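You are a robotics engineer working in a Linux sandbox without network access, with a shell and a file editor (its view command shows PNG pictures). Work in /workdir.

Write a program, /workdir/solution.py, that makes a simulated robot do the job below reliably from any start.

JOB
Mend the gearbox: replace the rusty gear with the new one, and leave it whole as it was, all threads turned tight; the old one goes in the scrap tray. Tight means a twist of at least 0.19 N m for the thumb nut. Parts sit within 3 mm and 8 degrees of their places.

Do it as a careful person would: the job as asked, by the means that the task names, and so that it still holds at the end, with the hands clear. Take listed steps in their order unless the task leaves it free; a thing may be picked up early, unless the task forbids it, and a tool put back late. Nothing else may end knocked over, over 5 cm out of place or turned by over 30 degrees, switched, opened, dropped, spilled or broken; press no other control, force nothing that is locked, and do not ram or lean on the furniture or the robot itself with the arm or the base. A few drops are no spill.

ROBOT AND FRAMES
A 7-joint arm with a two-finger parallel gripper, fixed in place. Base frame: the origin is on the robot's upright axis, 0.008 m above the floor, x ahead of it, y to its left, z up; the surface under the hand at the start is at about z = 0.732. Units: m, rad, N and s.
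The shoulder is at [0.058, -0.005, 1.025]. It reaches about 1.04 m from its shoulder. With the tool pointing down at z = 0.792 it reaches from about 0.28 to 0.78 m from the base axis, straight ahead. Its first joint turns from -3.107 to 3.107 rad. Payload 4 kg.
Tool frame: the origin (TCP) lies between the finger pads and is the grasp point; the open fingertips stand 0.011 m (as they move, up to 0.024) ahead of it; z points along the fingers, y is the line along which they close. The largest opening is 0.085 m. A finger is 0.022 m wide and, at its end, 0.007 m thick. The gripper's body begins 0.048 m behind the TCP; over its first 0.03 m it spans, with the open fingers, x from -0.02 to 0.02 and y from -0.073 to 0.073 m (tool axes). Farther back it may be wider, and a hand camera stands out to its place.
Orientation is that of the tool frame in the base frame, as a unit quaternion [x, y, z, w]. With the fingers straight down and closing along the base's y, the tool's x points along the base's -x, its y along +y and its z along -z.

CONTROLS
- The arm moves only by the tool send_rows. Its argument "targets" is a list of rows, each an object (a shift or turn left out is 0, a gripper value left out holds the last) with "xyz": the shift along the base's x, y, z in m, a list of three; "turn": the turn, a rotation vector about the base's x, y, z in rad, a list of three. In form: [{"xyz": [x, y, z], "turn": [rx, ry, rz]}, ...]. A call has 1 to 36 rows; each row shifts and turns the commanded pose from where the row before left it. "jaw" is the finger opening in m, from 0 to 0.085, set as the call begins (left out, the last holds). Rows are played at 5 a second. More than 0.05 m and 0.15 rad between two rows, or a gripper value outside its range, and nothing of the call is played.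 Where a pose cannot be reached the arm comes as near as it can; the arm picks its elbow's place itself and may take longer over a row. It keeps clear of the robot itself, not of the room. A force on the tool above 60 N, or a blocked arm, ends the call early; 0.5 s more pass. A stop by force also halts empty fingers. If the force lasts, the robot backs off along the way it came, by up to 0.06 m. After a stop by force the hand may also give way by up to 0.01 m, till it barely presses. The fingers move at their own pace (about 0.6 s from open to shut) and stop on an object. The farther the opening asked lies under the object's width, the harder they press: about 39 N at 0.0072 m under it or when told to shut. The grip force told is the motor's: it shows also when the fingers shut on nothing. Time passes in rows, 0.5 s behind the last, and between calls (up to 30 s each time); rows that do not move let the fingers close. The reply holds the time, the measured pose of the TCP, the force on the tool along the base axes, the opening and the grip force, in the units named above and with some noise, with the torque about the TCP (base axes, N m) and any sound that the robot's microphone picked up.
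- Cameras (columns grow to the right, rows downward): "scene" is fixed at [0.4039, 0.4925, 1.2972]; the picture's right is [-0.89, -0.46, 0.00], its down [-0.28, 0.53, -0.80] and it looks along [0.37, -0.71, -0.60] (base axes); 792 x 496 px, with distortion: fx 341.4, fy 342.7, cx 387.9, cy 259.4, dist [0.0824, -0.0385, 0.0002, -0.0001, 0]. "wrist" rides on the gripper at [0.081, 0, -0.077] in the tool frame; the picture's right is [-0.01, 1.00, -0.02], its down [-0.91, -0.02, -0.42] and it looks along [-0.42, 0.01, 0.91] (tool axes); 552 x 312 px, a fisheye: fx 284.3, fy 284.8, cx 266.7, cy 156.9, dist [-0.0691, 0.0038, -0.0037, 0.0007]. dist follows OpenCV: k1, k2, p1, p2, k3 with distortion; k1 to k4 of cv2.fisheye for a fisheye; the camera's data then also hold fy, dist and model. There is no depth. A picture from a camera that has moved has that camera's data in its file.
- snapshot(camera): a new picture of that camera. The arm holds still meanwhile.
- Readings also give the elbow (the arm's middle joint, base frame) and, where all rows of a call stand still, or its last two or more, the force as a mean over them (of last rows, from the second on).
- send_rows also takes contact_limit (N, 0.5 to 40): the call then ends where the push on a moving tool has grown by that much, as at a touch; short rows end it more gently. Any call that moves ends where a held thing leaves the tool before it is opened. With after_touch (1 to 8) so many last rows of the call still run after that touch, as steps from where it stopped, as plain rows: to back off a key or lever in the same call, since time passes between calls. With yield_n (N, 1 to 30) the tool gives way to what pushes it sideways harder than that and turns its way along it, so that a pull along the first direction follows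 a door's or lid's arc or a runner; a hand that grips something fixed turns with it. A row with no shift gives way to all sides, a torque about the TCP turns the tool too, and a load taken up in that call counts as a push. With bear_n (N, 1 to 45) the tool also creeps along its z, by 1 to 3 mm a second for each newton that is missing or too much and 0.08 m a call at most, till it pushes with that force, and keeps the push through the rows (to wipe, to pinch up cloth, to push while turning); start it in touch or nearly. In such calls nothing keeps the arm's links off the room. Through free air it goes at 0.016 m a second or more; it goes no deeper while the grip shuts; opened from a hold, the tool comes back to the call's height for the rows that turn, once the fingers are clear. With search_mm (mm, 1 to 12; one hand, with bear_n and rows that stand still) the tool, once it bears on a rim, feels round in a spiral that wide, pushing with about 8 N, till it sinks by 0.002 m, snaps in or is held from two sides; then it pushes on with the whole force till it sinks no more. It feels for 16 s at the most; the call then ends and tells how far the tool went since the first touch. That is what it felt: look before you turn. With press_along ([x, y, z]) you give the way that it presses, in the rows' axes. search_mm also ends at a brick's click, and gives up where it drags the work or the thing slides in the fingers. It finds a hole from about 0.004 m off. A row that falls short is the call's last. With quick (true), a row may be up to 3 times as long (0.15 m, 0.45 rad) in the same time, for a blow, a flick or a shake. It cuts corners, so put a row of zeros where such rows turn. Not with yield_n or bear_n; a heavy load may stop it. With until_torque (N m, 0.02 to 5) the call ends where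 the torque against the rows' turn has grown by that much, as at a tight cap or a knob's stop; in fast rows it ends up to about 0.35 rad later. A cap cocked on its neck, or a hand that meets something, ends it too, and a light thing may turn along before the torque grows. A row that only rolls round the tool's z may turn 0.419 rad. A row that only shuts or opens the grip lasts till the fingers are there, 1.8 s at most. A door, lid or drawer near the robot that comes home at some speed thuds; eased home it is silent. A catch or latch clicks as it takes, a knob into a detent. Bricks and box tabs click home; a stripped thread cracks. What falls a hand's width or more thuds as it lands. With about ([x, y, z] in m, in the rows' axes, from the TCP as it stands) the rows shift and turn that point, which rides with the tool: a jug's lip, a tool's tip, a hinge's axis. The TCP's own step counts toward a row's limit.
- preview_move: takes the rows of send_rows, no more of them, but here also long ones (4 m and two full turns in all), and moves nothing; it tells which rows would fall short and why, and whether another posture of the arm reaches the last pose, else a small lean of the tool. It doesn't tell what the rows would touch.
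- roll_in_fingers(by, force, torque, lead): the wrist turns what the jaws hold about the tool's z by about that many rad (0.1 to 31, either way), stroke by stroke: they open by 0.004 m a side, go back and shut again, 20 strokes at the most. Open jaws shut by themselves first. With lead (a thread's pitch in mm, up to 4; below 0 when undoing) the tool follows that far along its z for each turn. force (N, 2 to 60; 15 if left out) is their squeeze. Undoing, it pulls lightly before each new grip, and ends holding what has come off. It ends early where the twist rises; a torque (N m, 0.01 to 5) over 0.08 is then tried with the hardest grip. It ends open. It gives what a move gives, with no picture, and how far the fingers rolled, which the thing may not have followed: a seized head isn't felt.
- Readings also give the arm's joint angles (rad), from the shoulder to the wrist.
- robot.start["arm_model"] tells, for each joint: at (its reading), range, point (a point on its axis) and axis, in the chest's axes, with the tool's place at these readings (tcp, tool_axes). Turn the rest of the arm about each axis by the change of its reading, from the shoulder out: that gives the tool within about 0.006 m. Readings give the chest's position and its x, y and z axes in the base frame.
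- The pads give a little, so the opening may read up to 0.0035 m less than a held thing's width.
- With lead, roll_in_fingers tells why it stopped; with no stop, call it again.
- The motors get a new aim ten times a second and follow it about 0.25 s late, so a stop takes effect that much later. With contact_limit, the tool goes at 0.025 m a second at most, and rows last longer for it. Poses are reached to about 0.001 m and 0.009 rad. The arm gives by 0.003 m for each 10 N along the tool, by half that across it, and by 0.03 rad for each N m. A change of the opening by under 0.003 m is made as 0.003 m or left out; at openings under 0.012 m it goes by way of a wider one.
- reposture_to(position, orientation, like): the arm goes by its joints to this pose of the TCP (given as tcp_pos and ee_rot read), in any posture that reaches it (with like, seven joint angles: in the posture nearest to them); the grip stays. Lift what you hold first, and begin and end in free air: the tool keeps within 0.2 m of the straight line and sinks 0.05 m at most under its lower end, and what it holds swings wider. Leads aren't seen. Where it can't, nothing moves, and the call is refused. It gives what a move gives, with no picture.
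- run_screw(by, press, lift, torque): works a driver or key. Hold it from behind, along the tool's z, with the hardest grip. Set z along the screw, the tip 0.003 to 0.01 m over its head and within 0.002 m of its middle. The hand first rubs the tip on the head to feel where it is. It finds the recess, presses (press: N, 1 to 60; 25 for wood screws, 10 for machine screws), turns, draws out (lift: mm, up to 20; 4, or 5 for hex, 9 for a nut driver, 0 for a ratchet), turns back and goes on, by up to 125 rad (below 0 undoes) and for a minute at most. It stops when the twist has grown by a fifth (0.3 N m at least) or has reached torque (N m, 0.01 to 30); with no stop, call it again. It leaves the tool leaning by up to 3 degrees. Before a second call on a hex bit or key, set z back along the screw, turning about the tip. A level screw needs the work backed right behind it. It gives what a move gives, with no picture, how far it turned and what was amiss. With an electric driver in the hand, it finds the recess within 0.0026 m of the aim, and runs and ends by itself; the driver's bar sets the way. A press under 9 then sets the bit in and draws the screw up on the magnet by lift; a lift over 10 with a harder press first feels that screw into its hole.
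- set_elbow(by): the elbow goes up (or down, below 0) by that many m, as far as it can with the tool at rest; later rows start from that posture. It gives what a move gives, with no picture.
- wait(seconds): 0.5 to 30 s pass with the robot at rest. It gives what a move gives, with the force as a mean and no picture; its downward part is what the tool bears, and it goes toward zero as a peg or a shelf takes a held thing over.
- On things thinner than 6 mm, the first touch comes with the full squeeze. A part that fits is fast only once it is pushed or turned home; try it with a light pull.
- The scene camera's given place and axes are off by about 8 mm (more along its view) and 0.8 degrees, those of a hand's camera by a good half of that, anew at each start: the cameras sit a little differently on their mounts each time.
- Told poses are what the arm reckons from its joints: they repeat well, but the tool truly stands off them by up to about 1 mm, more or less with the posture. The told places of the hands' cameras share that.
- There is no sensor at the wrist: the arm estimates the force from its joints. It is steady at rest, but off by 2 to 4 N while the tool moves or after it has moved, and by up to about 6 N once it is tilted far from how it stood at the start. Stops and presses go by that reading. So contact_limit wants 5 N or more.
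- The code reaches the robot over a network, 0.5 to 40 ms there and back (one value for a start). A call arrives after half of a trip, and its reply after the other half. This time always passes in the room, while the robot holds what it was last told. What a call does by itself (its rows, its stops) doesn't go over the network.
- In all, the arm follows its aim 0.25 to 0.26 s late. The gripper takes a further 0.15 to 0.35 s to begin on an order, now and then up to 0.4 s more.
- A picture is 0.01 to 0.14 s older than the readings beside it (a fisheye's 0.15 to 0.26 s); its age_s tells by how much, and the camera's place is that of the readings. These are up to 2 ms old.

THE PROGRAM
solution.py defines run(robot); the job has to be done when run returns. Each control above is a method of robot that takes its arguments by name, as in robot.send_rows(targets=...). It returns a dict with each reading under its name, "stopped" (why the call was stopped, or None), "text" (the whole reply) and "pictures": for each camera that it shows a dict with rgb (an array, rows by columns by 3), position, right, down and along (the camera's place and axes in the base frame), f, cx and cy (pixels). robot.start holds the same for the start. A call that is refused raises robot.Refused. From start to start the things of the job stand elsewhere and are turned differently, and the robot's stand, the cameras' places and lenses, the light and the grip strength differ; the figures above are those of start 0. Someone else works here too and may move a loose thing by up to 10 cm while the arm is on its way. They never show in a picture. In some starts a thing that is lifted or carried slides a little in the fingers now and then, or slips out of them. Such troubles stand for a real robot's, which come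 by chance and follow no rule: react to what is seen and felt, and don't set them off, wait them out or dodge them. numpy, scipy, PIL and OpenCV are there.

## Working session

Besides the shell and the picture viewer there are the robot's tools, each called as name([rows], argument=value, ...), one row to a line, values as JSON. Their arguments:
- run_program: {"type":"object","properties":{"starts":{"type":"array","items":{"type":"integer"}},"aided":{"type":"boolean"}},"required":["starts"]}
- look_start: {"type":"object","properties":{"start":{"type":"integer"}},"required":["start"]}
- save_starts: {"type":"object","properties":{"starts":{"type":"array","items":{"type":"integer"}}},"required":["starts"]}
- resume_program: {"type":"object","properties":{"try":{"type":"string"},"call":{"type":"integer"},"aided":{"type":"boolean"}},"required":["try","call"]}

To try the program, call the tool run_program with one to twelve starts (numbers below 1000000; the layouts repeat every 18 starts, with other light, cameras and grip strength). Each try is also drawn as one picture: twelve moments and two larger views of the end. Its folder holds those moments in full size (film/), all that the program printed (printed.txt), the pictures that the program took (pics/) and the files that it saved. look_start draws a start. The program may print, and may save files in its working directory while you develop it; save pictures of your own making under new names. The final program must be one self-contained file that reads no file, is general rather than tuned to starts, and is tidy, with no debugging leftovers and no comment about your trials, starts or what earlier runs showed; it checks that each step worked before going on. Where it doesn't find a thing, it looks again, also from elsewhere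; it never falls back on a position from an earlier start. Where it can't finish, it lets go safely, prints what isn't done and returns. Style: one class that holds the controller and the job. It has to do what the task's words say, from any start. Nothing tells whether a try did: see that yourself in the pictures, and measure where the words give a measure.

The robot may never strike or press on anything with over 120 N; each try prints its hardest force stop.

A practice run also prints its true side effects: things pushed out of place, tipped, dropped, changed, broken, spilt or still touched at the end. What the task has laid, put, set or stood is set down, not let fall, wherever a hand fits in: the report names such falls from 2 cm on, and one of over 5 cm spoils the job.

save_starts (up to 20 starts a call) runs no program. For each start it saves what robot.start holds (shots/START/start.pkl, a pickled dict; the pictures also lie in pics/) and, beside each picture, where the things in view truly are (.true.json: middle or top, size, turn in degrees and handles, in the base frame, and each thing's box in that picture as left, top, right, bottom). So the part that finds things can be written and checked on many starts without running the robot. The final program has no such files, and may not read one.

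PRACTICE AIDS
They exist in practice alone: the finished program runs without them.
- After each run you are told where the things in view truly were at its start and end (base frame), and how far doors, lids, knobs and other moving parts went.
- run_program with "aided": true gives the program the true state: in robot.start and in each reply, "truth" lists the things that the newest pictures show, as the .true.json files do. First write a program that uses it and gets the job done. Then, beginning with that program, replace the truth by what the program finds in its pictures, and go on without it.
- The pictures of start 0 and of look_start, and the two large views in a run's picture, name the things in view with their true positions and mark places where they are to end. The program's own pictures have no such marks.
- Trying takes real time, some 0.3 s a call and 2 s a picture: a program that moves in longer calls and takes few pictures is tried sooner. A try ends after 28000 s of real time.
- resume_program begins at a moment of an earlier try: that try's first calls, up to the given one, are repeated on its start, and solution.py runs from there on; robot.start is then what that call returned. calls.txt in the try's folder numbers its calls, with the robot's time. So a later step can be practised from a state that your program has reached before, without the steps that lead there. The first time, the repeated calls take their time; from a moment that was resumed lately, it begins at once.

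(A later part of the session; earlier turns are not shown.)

```bash
cd /workdir; cat src/vision.py
```

```text
"""Mends the gearbox: nuts, cover and rod off, rusty gear to the scrap tray, new gear in, all back on.

Everything is found with the wrist camera, by fitting outline models of the parts to edges in its pictures.
Poses are 4 x 4 matrices. A part's frame has z up and its origin at the part's foot. The hand's frame lies at
the TCP, with z pointing back along the fingers and the camera on its -x side.
"""
import itertools
import math
import re
from types import SimpleNamespace as Record

import cv2
import numpy as np
from scipy.spatial.transform import Rotation

MM = 0.001
UP = np.array([0.0, 0.0, 1.0])


# ---------------------------------------------------------------------------------------------------- poses

def frame(at=(0, 0, 0), yaw=0.0, lean=0.0):
    pose = np.eye(4)
    pose[:3, :3] = Rotation.from_euler('ZY', [yaw, lean]).as_matrix()
    pose[:3, 3] = at
    return pose


def nudge(step):
    """The pose for a shift and a rotation vector, given as six numbers."""
    pose = frame(step[:3])
    pose[:3, :3] = Rotation.from_rotvec(step[3:]).as_matrix()
    return pose


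def offset(start, end):
    """The six numbers that nudge one pose into another."""
    pose = np.linalg.inv(start) @ end
    return np.r_[pose[:3, 3], Rotation.from_matrix(pose[:3, :3]).as_rotvec()]


def raised(pose, by):
    return frame(by * UP) @ pose


def turned(pose, pivot, turn):
    """A pose turned about a point by a rotation vector."""
    return nudge(np.r_[pivot, turn]) @ frame(-pivot) @ pose


def placed(pose, points):
    return points @ pose[:3, :3].T + pose[:3, 3]


def placed_each(poses, points):
    return points @ poses[:, :3, :3].transpose(0, 2, 1) + poses[:, None, :3, 3]


def yaw_of(pose):
    return math.atan2(-pose[0, 1], pose[1, 1])


def tilt_of(pose):
    return math.acos(np.clip(pose[2, 2], -1, 1))


def wrap(angle):
    return (angle + math.pi) % (2 * math.pi) - math.pi


def apart(a, b):
    """The horizontal distance between two poses."""
    return math.hypot(*(a[:2, 3] - b[:2, 3]))


# ---------------------------------------------------------------------------------------------------- models

def disc(x, y, radius, low, high, edges='t', hole=False):
    """An upright cylinder, in mm. Its edges: top (t), top with dark beyond (d), top from afar (f), bottom (b),
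    bottom from underneath only (u) and bottom except from underneath (s)."""
    angles = np.linspace(0, 2 * math.pi, max(16, round(3.5 * radius)), endpoint=False)
    out = np.c_[np.cos(angles), np.sin(angles)]
    return Record(rim=([x, y] + radius * out) * MM, out=out, low=low * MM, high=high * MM, edges=edges, hole=hole,
                  covers=lambda p: np.hypot(p[..., 0] - x * MM, p[..., 1] - y * MM) < radius * MM)


def box(x0, x1, y0, y1, low, high, edges='t', hole=False):
    """An upright box, in mm."""
    corners = np.array([[x0, y0], [x1, y0], [x1, y1], [x0, y1]], float)
    rim, out = [], []
    for a, b in zip(corners, np.roll(corners, -1, axis=0)):
        length = np.linalg.norm(b - a)
        along, margin = (b - a) / length, min(4, length / 4)
        for s in np.linspace(margin, length - margin, max(2, round(length / 3.5))):
            rim.append(a + s * along)
            out.append([along[1], -along[0]])
    middle, half = corners.mean(axis=0) * MM, np.ptp(corners, axis=0) / 2 * MM
    return Record(rim=np.array(rim) * MM, out=np.array(out), low=low * MM, high=high * MM, edges=edges, hole=hole,
                  covers=lambda p: (abs(p[..., 0] - middle[0]) < half[0]) & (abs(p[..., 1] - middle[1]) < half[1]))


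def teeth(count, radius, high):
    """A gear's teeth, in mm, which show as dark radial lines (l)."""
    angles = (np.arange(count) + 0.5) * 2 * math.pi / count
    radial = np.c_[np.cos(angles), np.sin(angles)]
    return Record(rim=radius * radial * MM, out=radial[:, ::-1] * [-1, 1], low=high * MM, high=high * MM, edges='l',
                  hole=False, covers=lambda p: False)


def model(solids, base=None, lift=0.0, **facts):
    """A part made of solids (a hole cuts those listed before it), maybe standing at lift on a base part."""
    def fills(points):
        local = points - lift * UP
        filled = np.zeros(points.shape[:-1], bool)
        for s in solids:
            here = s.covers(local) & (local[..., 2] > s.low) & (local[..., 2] <= s.high)
            filled = filled & ~here if s.hole else filled | here
        return filled | base.fills(points) if base else filled

    def summit(points):
        height = np.full(points.shape[:-1], -1.0)
        for s in solids:
            height = np.where(s.covers(points), s.low if s.hole else np.maximum(height, s.high), height)
        return height

    rows = [base.outline] if base else []
    for s in solids:
        for edge in s.edges:
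            each = np.ones(len(s.rim))
            rows.append(np.c_[s.rim, each * (lift + (s.low if edge in 'bus' else s.high)), -s.out if s.hole else s.out,
                              0 * each, each * ord(edge), each * (s.high - s.low)])
    outline = np.vstack(rows)
    points, out, facing = outline[:, :3], outline[:, 3:6], np.where(np.isin(outline[:, 6:7], list(b'bus')), -UP, UP)
    bare = (fills(points - 0.2 * MM * (out + facing)) & ~fills(points + 0.6 * MM * out - 0.2 * MM * facing)
            & ~fills(points + 0.4 * MM * (facing - out))) | (outline[:, 6] == ord('l'))
    outline, points, out, facing, kind = outline[bare], points[bare], out[bare], facing[bare], outline[bare, 6]
    hull = np.array([(*point, height) for s in solids if not s.hole for point in s.rim for height in (s.low, s.high)])
    return Record(fills=fills, summit=summit, hull=hull, outline=outline, points=points, out=out, facing=facing,
                  along=np.cross(facing, out), core=points - 1.4 * MM * (out + facing), wall=outline[:, 7],
                  top=facing[:, 2] > 0, line=kind == ord('l'), rough=kind == ord('f'), dark=kind == ord('d'),
                  under=kind == ord('u'), side=kind == ord('s'), **{'tint': None, 'turns': [0.0], **facts})


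def pinch(x, z, back, width, opening, across=None):
    """A way to grip a part, in mm: about a point, with the TCP so far back, on a round face or along a direction."""
    return Record(at=np.array([x, 0, z]) * MM, tcp=np.array([x, 0, z + back]) * MM, back=back * MM, width=width * MM,
                  opening=opening * MM, across=across)


def purple(lab):
    return np.clip((np.minimum(lab[..., 1], lab[..., 1] - 1.5 * lab[..., 2] - 6) - 4) / 10, 0, 1)


def red(lab):
    return np.clip((lab[..., 1] - 0.35 * abs(lab[..., 2] - 15) - 0.2 * lab[..., 0] - 8) / 10, 0, 1)


def grey(lab):
    return np.clip(1.5 - np.hypot(lab[..., 1], lab[..., 2]) / 12, 0, 1) * np.clip((60 - lab[..., 0]) / 30, 0, 1)


STUDS = ((-40, -50), (40, 50))
COVER_SOLIDS = [box(-79, 69, -40, 40, 0, 3.2, 'tb'), disc(5, 0, 16.8, 3, 16), disc(5, 0, 4.6, 16, 19),
                disc(-57, 0, 12, 3, 8.3, ''), disc(-57, 0, 7.2, -1, 8.3, hole=True),
                *[disc(x, y, 11, 0, 3.2, 'tb') for x, y in STUDS],
                *[disc(x, y, 3.5, -1, 3.2, hole=True) for x, y in STUDS]]

# tint: the colour of the face at that height; turns: the yaws to try in a search; room: the free radius that the
# part needs on the table; pinches: the first is for fitting the part, the others for when it has fallen awkwardly.
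OPEN_CASE = model([box(-100, 100, -65, 65, 0, 8, 'tb'), box(-79, 69, -39.7, 39.7, 8, 42.5),
                   box(-75.2, 65.2, -36.3, 36.3, 10, 42.5, hole=True), disc(-57, 0, 5.9, 10, 58.6),
                   disc(-57, 0, 12, 10, 27, ''), disc(-20, 0, 4, 10, 39, ''), box(22, 108, -8, 8, 16, 27, ''),
                   *[disc(x, y, 10.5, 8, 42.3) for x, y in STUDS], *[disc(x, y, 2.5, 42, 60.7) for x, y in STUDS]])
SHUT_CASE = model(COVER_SOLIDS, OPEN_CASE, 42.5 * MM, tint=purple, face=45.7 * MM, turns=np.radians(range(0, 360, 4)))
COVER = model(COVER_SOLIDS, tint=purple, face=3.2 * MM, turns=np.radians(range(0, 360, 3)), room=0.1,
              pinches=[pinch(5, 11, 19.5, 33.2, 48)])
NUT = model([disc(0, 0, 7, 0, 6, 's'), disc(0, 0, 13, 6, 15, 'tb'), disc(0, 0, 3.2, 0, 15, 'db', hole=True)],
            room=0.055, pinches=[pinch(0, 10.5, 16.5, 25.4, 36)])
ROD = model([disc(0, 0, 20, 0, 8, 'tb'), box(15, 42, -4.5, 4.5, 0, 8), disc(46, 0, 8.6, 0, 8, 'tb'),
             disc(0, 0, 16, -1, 8, hole=True), disc(46, 0, 4.7, -1, 8, hole=True)],
            turns=np.radians(range(0, 360, 4)), room=0.075,
            pinches=[pinch(0, 4, 21, 39.6, 44), pinch(0, 4, 21, 39.6, 52), pinch(46, 4, 22, 17, 27),
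                     pinch(0, 4, 24, 8, 26, UP), pinch(17.3, 4, 13, 74.5, 84, np.array([1.0, 0, 0]))])
GEAR = model([disc(0, 0, 25.5, 0, 7, 'f'), disc(0, 0, 24, 0, 8, ''), teeth(30, 25.3, 7.2), disc(6, 0, 15, 8, 17.9, 'd'),
              disc(0, 0, 24, -0.5, 0, 'u'), disc(0, 0, 6.45, -0.5, 17.9, 'du', hole=True)], tint=grey, face=7 * MM, turns=np.radians(range(0, 360, 15)),
             room=0.06, pinches=[pinch(6, 13.5, 20, 30.1, 38), pinch(0, 4, 18, 53, 66)])
RUSTY_GEAR = model([disc(0, 0, 25.5, 0, 7, 'f'), disc(0, 0, 24, 0, 8), disc(6, 0, 15, 8, 17.9),
                    disc(0, 0, 24, -0.5, 0, 'u'), disc(0, 0, 6.45, -0.5, 17.9, 'tu', hole=True)], turns=GEAR.turns, room=0.06, pinches=GEAR.pinches)
WASHER = model([disc(0, 0, 15, 0, 3, 'tb'), disc(0, 0, 4.4, 0, 3, hole=True)], room=0.055,
               pinches=[pinch(0, 2, 22, 29.8, 38)])
BUSH = model([disc(0, 0, 6.4, 0, 20, 'tb'), disc(0, 0, 4.4, 0, 20, 'tb', hole=True)], room=0.05,
             pinches=[pinch(0, 10, 20, 12.4, 24)])
TRAY = model([box(-54.8, 54.8, -54.8, 54.8, 0, 25, 'tb'), box(-52, 52, -52, 52, 3, 25, '', hole=True)], tint=red,
             face=3 * MM, turns=np.radians(range(0, 90, 4)))


def fingertip(opening):
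    """How far the fingertips stand ahead of the TCP."""
    return np.interp(opening / MM, [8, 26, 36, 56, 70, 85], [25, 24.4, 23.6, 20.5, 17, 11.5]) * MM


# ---------------------------------------------------------------------------------------------------- pictures

def make_view(picture, hand, opening):
    """A wrist picture with the told poses of the camera and the hand."""
    eye = frame(picture['position'])
    eye[:3, :3] = Rotation.from_matrix(np.array([picture[k] for k in ('right', 'down', 'along')]).T).as_matrix()
    rgb = np.asarray(picture['rgb'], np.float32) / 255
    lab = cv2.cvtColor(rgb, cv2.COLOR_RGB2Lab)
    return Record(rgb=rgb, lab=lab, eye=eye, hand=hand, opening=opening, dist=np.array(picture['dist']),
                  focal=np.array([picture['f'], picture['fy']]), centre=np.array([picture['cx'], picture['cy']]))


def project(view, mount, points):
    """Fisheye pixels of points. The mount takes the camera's told pose to its true one."""
    eye = view.eye @ mount
    local = (points - eye[:3, 3]) @ eye[:3, :3]
    radial = np.maximum(np.hypot(local[..., 0], local[..., 1]), 1e-9)
    angle = np.arctan2(radial, local[..., 2])
    bent = np.where(angle < 1.3, angle * np.polyval([*view.dist[::-1], 1], angle ** 2), 10)
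    return view.centre + view.focal * (bent / radial)[..., None] * local[..., :2]


def sample(image, pixels, how=cv2.INTER_LINEAR):
    pixels = pixels.astype(np.float32)
    return cv2.remap(image, pixels[..., 0], pixels[..., 1], how)


def clear_pixels(view, mount):
    """1 where the picture shows the room, 0 at its rim and on the fingers."""
    mask = np.zeros(view.lab.shape[:2], np.float32)
    cv2.circle(mask, tuple(view.centre.round().astype(int).tolist()), 275, 1, -1)
    mask[:3] = mask[-3:] = mask[:, :3] = mask[:, -3:] = 0
    half, tip = view.opening / 2 / MM, -fingertip(view.opening) / MM
    for side in (-1, 1):
        for depth, inner, outer, low, high in ((12, -0.5, 9, -1, 38), (12, 6, 16, 12, 45), (19, 8, 55, 40, 60)):
            corners = itertools.product((-depth, depth), (side * (half + inner), side * (half + outer)),
                                        (tip + low, tip + high))
            pixels = project(view, mount, placed(view.hand, np.array(list(corners)) * MM))
            cv2.fillConvexPoly(mask, cv2.convexHull(pixels.round().astype(np.int32)), 0)
    return mask


def grain(lab, blur):
    """Edge direction at each pixel, as a vector of twice its angle that is shorter for faint edges."""
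    lab = lab * np.float32([1, 1.5, 1.5])
    gx, gy = cv2.Sobel(lab, -1, 1, 0, scale=1 / 8), cv2.Sobel(lab, -1, 0, 1, scale=1 / 8)
    xx, yy, xy = (gx * gx).sum(-1), (gy * gy).sum(-1), (gx * gy).sum(-1)
    return cv2.GaussianBlur(np.dstack([xx - yy, 2 * xy]) / (xx + yy + 6)[..., None], (0, 0), blur)


def curved(lab):
    """0 where the pixels lie on long straight edges, else 1."""
    field, pixels = grain(lab, 2.0), np.dstack(np.meshgrid(*map(np.arange, lab.shape[1::-1])))
    angle, strength = np.arctan2(field[..., 1], field[..., 0]) / 2, (field ** 2).sum(-1) + 1e-4
    along = np.dstack([-np.sin(angle), np.cos(angle)])
    runs_on = [np.min([(sample(field, pixels + sign * reach * along) * field).sum(-1) for reach in (12, 24, 36)], axis=0)
               for sign in (-1, 1)]
    return np.clip(1.5 - 2.5 * np.max(runs_on, axis=0) / strength, 0, 1)


def likeness(view, colours):
    """From 0 to 1, how much commoner each pixel's hue is among the colours than in the picture."""
    def hues(rgb):
        log = np.log(rgb + 0.03)
        return ((log[..., ::2] - log[..., 1:2]) * 25 + 50).clip(0, 99).astype(int) @ [100, 1]

    def shares(bins, blur):
        return cv2.GaussianBlur(np.bincount(bins.ravel(), minlength=10000).reshape(100, 100) / bins.size, (0, 0), blur)

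    pixels = hues(cv2.GaussianBlur(view.rgb, (0, 0), 0.8))
    own, common = shares(hues(colours), 2.5).ravel()[pixels], shares(pixels, 0.8).ravel()[pixels]
    return (own / (own + common)).astype(np.float32)


def doubled(direction):
    x, y = direction[..., 0], direction[..., 1]
    return np.stack([x * x - y * y, 2 * x * y], -1) / (x * x + y * y + 1e-30)[..., None]


def level_grid(centre, span, cell):
    steps = np.arange(-round(span / cell), round(span / cell) + 1) * cell
    return np.dstack([*np.meshgrid(steps, steps), np.zeros((len(steps),) * 2)]) + centre


def sweep(part, views, mount, centre, span, cell, turns=None, count=1):
    """The likeliest poses of an upright part with its foot on a level square about the centre."""
    size = np.linalg.norm(part.points[:, :2], axis=1).max() + 0.015
    grid, window = level_grid(centre, span + size, cell), level_grid(np.zeros(3), size, cell)
    middle, masks = len(window) // 2, [clear_pixels(view, mount) for view in views]

    def from_above(height, measure):
        total, weights = 0, 1e-9
        for view, mask in zip(views, masks):
            pixels = project(view, mount, grid + height * UP)
            ray = view.eye[:3, 3] - grid
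            weight = cv2.erode(sample(mask, pixels), np.ones((3, 3))) * (ray[..., 2] / (ray ** 2).sum(-1)) ** 4
            total = total + weight[..., None] * measure(sample(view.lab, pixels))
            weights = weights + weight[..., None]
        return (total / weights).astype(np.float32)

    heights = np.where(part.top & ~part.line, (part.points[:, 2] / 0.003).round(), -1)
    levels = [heights == h for h in np.unique(heights) if h >= 0]
    fields = [from_above(part.points[level, 2].mean(), lambda lab: grain(lab, 0.6)) for level in levels]
    tint = from_above(part.face, lambda lab: part.tint(lab)[..., None])[..., 0] if part.tint else None
    best, best_yaw = np.full(grid.shape[:2], -1.0), np.zeros(grid.shape[:2])
    for yaw in part.turns if turns is None else turns:
        score, turn = 0, frame(yaw=yaw)
        for level, field in zip(levels, fields):
            kernel = np.zeros((*window.shape[:2], 2), np.float32)
            x, y = (placed(turn, part.points[level])[:, :2] / cell).round().astype(int).T + middle
            np.add.at(kernel, (y, x), doubled(placed(turn, part.out[level])) / (heights >= 0).sum())
            score = score + sum(cv2.filter2D(field[..., k], -1, kernel[..., k]) for k in (0, 1))
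        if part.tint:
            face = part.fills(placed(turn.T, window) + (part.face - 0.2 * MM) * UP).astype(np.float32)
            fringe = cv2.dilate(face, np.ones((3, 3)), iterations=round(0.012 / cell)) - face
            score = score + 0.5 * cv2.filter2D(tint, -1, face / face.sum() - fringe / fringe.sum())
        best_yaw[score > best] = yaw
        best = np.maximum(best, score)
    best[abs(grid - centre).max(-1) > span] = -1
    found = []
    while len(found) < count and best.max() > 0:
        peak = np.unravel_index(best.argmax(), best.shape)
        found.append(frame(grid[peak], best_yaw[peak]))
        best[np.linalg.norm(grid - grid[peak], axis=-1) < 0.015] = -1
    return found


def visible(part, view, mount, pose, others):
    """Which points of a part's outline a picture shows as edges of their own."""
    points, eye = placed(pose, part.points), (view.eye @ mount)[:3, 3]
    out, facing = part.out @ pose[:3, :3].T, part.facing @ pose[:3, :3].T
    distance = np.linalg.norm(eye - points, axis=1)
    rays = (eye - points) / distance[:, None]
    wall = (out * rays).sum(1) * part.wall / distance * view.focal[0]
    face = (facing * rays).sum(1)
    shown = np.where(face > 0, (wall < 0.3) | (wall > 4) | part.dark, (wall > 0.3) & ~part.under)
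    shown &= ~part.rough & ~(part.side & (face > 0.6))
    shown &= sample(clear_pixels(view, mount), project(view, mount, points)[None])[0] > 0.99
    steps = np.r_[0.8, np.arange(2, 12, 1.5), np.arange(12, 100, 2.5)][:, None] * MM
    sight = (points + 0.3 * MM * (out + facing))[:, None] + rays[:, None] * steps
    for body, where in [(part, pose), *others]:
        shown &= ~body.fills(placed(np.linalg.inv(where), sight)).any(1)
    return shown


def image_normals(part, view, mount, pose, shown):
    pixels = project(view, mount, placed(pose, part.points[shown]))
    along = project(view, mount, placed(pose, part.points[shown] + 0.1 * MM * part.along[shown])) - pixels
    along /= np.linalg.norm(along, axis=-1, keepdims=True) + 1e-12
    return pixels, along[:, ::-1] * [-1, 1]


def match(part, view, mount, pose, shown, reach):
    """Finds, within reach pixels across each shown outline point, the edge that belongs to it."""
    pixels, normals = image_normals(part, view, mount, pose, shown)
    across = np.arange(-reach - 2.5, reach + 2.6, 0.5)
    line = pixels[:, None] + across[:, None] * normals[:, None]
    profile = sum(sample(view.lab, line + k * normals[:, None, ::-1] * [1, -1], cv2.INTER_CUBIC) for k in (-1, 0, 1))
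    change = (profile[:, 6:-2] - profile[:, 2:-6]) * [1, 1.5, 1.5] / 6
    slope = np.linalg.norm(change, axis=-1) * ~(part.dark[shown, None] & (change[..., 0] > 0))
    trough = np.maximum(profile[:, 8:, 0] + profile[:, :-8, 0] - 2 * profile[:, 4:-4, 0], 0) / 8
    signal = np.where(part.line[shown, None], trough, slope)
    before, here, after, across = signal[:, :-2], signal[:, 1:-1], signal[:, 2:], across[5:-5]
    merit = ((here >= before) & (here > after)) * np.minimum(here, 8 + 0.2 * here) * np.exp(-0.5 * (across / reach) ** 2)
    pick = np.arange(len(pixels)), merit.argmax(1)
    curve = np.minimum(before[pick] - 2 * here[pick] + after[pick], -1e-6)
    strength = np.where(merit[pick] > 0, here[pick], 0)
    miss = np.where(strength > 0, across[pick[1]] + 0.25 * (before[pick] - after[pick]) / curve, 0)
    return Record(view=view, points=part.points[shown], pixels=pixels + miss[:, None] * normals, normals=normals,
                  weights=np.clip(strength / 6, 0, 1) / np.hypot(1, 4 * miss / reach),
                  hits=(strength > 2) & (abs(miss) < 1))


def solve(matches, anchor, spread, pose, mount, mount_spread=None):
    """One least-squares step for a pose, known to the spread about the anchor, and maybe for the mount."""
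    def unpack(x):
        return anchor @ nudge(x[:6]), mount if mount_spread is None else nudge(x[6:])

    def misses(x):
        where, camera = unpack(x)
        return np.concatenate([((project(m.view, camera, placed(where, m.points)) - m.pixels) * m.normals).sum(1)
                               * m.weights for m in matches] + [x / spreads])

    x, spreads = offset(anchor, pose), np.array(spread, float)
    if mount_spread is not None:
        x, spreads = np.r_[x, offset(np.eye(4), mount)], np.r_[spreads, mount_spread]
    now = misses(x)
    slopes = np.array([misses(x + 1e-6 * unit) - now for unit in np.eye(len(x))]).T / 1e-6
    return unpack(x - np.linalg.lstsq(slopes, now, rcond=None)[0])


def fit(part, views, mount, anchor, spread, others=(), reaches=(6, 5, 4, 3, 3, 3, 2, 2), mount_spread=None, least=0.0):
    """Refines a pose on the pictures' edges. Its quality is the share of the shown outline that lies on edges, where
    at least so much of the outline counts as shown."""
    pose, hits = anchor, np.zeros(0)
    for k, reach in enumerate(reaches):
        if k % 3 == 0:
            shown = [visible(part, view, mount, pose, others) & ~(part.line & (reach > 3)) for view in views]
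        matches = [match(part, view, mount, pose, s, reach) for view, s in zip(views, shown) if s.any()]
        if not matches:
            break
        pose, mount = solve(matches, anchor, spread, pose, mount, mount_spread)
        hits = np.concatenate([m.hits for m in matches])
    return Record(pose=pose, mount=mount, quality=hits.sum() / max(len(hits), 30, len(views) * least * len(part.points)))


def agreement(part, views, mount, poses, blur):
    """For each of many poses, how well the part's outline agrees with the pictures' edges."""
    some = np.flatnonzero(~part.line)[::max(1, round(len(part.points) / 50))]
    points, along, scores = part.points[some], part.along[some], np.zeros(len(poses))
    for view in views:
        mask = clear_pixels(view, mount) * (1 if part is COVER else curved(view.lab))
        field = grain(view.lab, blur) * mask[..., None]
        for first in range(0, len(poses), 2000):
            batch = poses[first:first + 2000]
            rays = (view.eye[:3, 3] - batch[:, None, :3, 3]) @ batch[:, :3, :3] - points
            shown = ((rays * part.out[some]).sum(-1) > 0) & ~part.under[some] | ((rays[..., 2] > 0) == part.top[some])
            pixels, ahead = (project(view, mount, placed_each(batch, p)) for p in (points, points + 0.1 * MM * along))
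            scores[first:first + 2000] -= ((sample(field, pixels) * doubled(ahead - pixels)).sum(-1) * shown).sum(1)
    return scores


def coloured(part, views, mount, poses):
    """For each of many poses, from 0 to 1, how far the part lies on pixels that are like it."""
    core, like, seen = part.core[::len(part.core) // 16], 0, 0
    for view in views:
        clear = clear_pixels(view, mount)
        both = np.dstack([view.like * clear, clear])
        shares = np.vstack([sample(both, project(view, mount, placed_each(poses[first:first + 2000], core))).mean(1)
                            for first in range(0, len(poses), 2000)])
        like, seen = like + shares[:, 0], seen + shares[:, 1]
    return like / np.maximum(seen, len(views) / 2)


def spread(level, height, tilt, yaw):
    """How well a pose is known beforehand, from mm and degrees."""
    return np.r_[np.array([level, level, height]) * MM, np.radians([tilt, tilt, yaw])]


def best_of(fits):
    return max(fits, key=lambda f: f.quality, default=Record(pose=np.eye(4), quality=0))


def resting(part, views, mount, guess, others, height):
    """The pose of a loose part near a guess whose height is known to so many mm: upright, unless it clearly leans."""
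    if tilt_of(guess) > 0.35:
        return fit(part, views, mount, guess, spread(1.5, 1.5, 3, 3), others)
    upright = frame(guess[:3, 3], yaw_of(guess))
    flat = best_of(fit(part, views, mount, upright @ frame(yaw=turn), spread(3, height, 0.05, 10), others)
                   for turn in (0, -0.2, 0.2)[:len(part.turns)])
    if not 0.2 < flat.quality < 0.9:
        return flat
    top = placed(flat.pose, part.points[:, 2].max() * UP)
    leans = [turned(flat.pose, top, 0.17 * np.array([math.cos(a), math.sin(a), 0])) for a in np.arange(6) * math.pi / 3]
    leaning = best_of(fit(part, views, mount, pose, spread(3, 4, 5, 10), others) for pose in [guess, *leans])
    return leaning if leaning.quality > flat.quality + 0.08 and tilt_of(leaning.pose) > 0.06 else flat


def relief(bodies, centre):
    """A function that tells the height of the table, or of the bodies on it, under points near a centre."""
    cell = 1.5 * MM
    grid = level_grid(centre, 0.3, cell)
    heights = np.max([grid[..., 2]] + [pose[2, 3] + body.summit(placed(np.linalg.inv(pose), grid))
                                       for body, pose in bodies], axis=0)

    def ground(points):
        cells = ((points - grid[0, 0]) / cell).round().astype(int).clip(0, len(grid) - 1)
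        return heights[cells[..., 1], cells[..., 0]]
    return ground


def has_room(part, pose, others, table):
    """Whether a part could be at a pose without sinking into the table or other bodies."""
    core = placed(pose, part.core)
    sunk = [core[:, 2] < table - MM] + [body.fills(placed(np.linalg.inv(where), core)) for body, where in others]
    return np.any(sunk, axis=0).mean() < 0.15


def tumbled(part, views, mount, guess, ground):
    """Likely poses of a part that fell about a guess and may lie any way up, by a random search that narrows."""
    random, middle, back = np.random.default_rng(0), frame(part.pinches[0].at), frame(-part.pinches[0].at)
    poses, core = (guess @ middle)[None], part.core[::3] - middle[:3, 3]
    for count, shift, turn, blur, keep in ((150000, 0.1, 2.0, 2.5, 400), (60000, 0.006, 1.0, 1.8, 100),
                                           (30000, 0.003, 0.4, 1.2, 30), (15000, 0.0015, 0.15, 1.0, 12)):
        poses = poses[np.arange(count) % len(poses)]
        steps = random.normal(size=(2, count, 3)) * random.uniform(0.05, 1, (2, count, 1))
        poses[:, :3, 3] += shift * steps[0] * [1, 1, min(1, 0.02 / shift)]
        poses[:, :3, :3] = Rotation.from_rotvec(turn * steps[1]).as_matrix() @ poses[:, :3, :3]
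        points = placed_each(poses, core)
        under = ground(points)
        lowest = np.arange(count), (under - points[..., 2]).argmax(1)
        sunk = under[lowest] - points[lowest][:, 2] + MM
        poses[:, 2, 3] += np.where((random.random(count) < 0.6) | (sunk > 0) & (shift > 0.01), sunk, 0)
        steady = np.exp((under[lowest] - poses[:, 2, 3]) / 0.1)
        merit = steady * coloured(part, views, mount, poses @ back).clip(0, 0.8) ** 2
        likely = np.argsort(-merit)[:min(count // 2, 40000)]
        merit = merit[likely] * agreement(part, views, mount, poses[likely] @ back, blur)
        poses = poses[likely[np.argsort(-merit)[:count // 10]]]
        kinds = np.c_[poses[:, :2, 3] / 0.012, poses[:, :3, 2] / 0.7, poses[:, :3, 0] * (len(part.turns) > 1)].round()
        poses = poses[np.sort(np.unique(kinds, axis=0, return_index=True)[1])[:keep]]
    return poses @ back


MOUNT_SPREAD = np.r_[[4 * MM] * 3, [0.005] * 3]


def calibrate(views, guess):
    """The shut case's pose and the camera's mount, from pictures taken all round the hand's axis."""
    def settle(view, about, heights, flips):
        turns = [yaw_of(about) + flip + math.radians(d) for flip in flips for d in range(-6, 7, 2)]
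        fits = [fit(SHUT_CASE, [view], np.eye(4), start, spread(10, 10, 1, 5)) for height in heights
                for start in sweep(SHUT_CASE, [view], np.eye(4), about[:3, 3] + height * UP, 0.04, 0.002, turns)]
        return best_of(fits)

    first = settle(views[0], guess, np.arange(-0.032, 0.033, 0.008), (0, math.pi))
    alone = [settle(view, first.pose, (-0.003, 0.003), (0,)) for view in views]
    best = max(alone, key=lambda f: f.quality)
    pose = anchor = frame(best.pose[:3, 3], yaw_of(best.pose))
    mount, loose = np.eye(4), spread(20, 10, 0.01, 10)
    matches = [match(SHUT_CASE, view, mount, f.pose, visible(SHUT_CASE, view, mount, f.pose, ()), 2)
               for view, f in zip(views, alone) if f.quality > 0.8 * best.quality > 0]
    for _ in range(3 if matches else 0):
        pose, mount = solve(matches, anchor, loose, pose, mount, MOUNT_SPREAD)
    return fit(SHUT_CASE, views, mount, pose, loose, mount_spread=MOUNT_SPREAD)


def bare_table(views, mount, centre, span, cell):
    """A level grid about the case, and where on it the pictures show the table's own colour, unbroken."""
    grid = level_grid(centre, span, cell)
    ring = abs(np.linalg.norm(grid - centre, axis=-1) - 0.17) < 0.05
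    total, weights = 0, 1e-9
    for view in views:
        pixels = project(view, mount, grid)
        seen = cv2.erode(sample(clear_pixels(view, mount), pixels), np.ones((3, 3))) > 0.99
        if (seen & ring).sum() < 0.15 * ring.sum():
            continue
        colour = np.log(sample(cv2.GaussianBlur(view.rgb, (0, 0), 2), pixels) + 0.03)
        light = colour.mean(-1, keepdims=True)
        colour = np.dstack([(colour - light) / 0.13, light / 0.6])
        odd = np.linalg.norm(colour - np.median(colour[seen & ring], axis=0), axis=-1)
        odd += np.hypot(*np.gradient(light[..., 0])) / 0.15
        ray = view.eye[:3, 3] - grid
        weight = seen * (ray[..., 2] / (ray ** 2).sum(-1)) ** 4
        total, weights = total + weight * np.minimum(odd, 3), weights + weight
    bare = ((total / weights < 1.3) & (weights > 1e-6)).astype(np.uint8)
    labels = cv2.connectedComponents(cv2.morphologyEx(bare, cv2.MORPH_OPEN, np.ones((3, 3))), connectivity=4)[1]
    return grid, np.isin(labels, np.nonzero(np.bincount(labels[ring]) > 0.1 * ring.sum())[0]) & (labels > 0)
```

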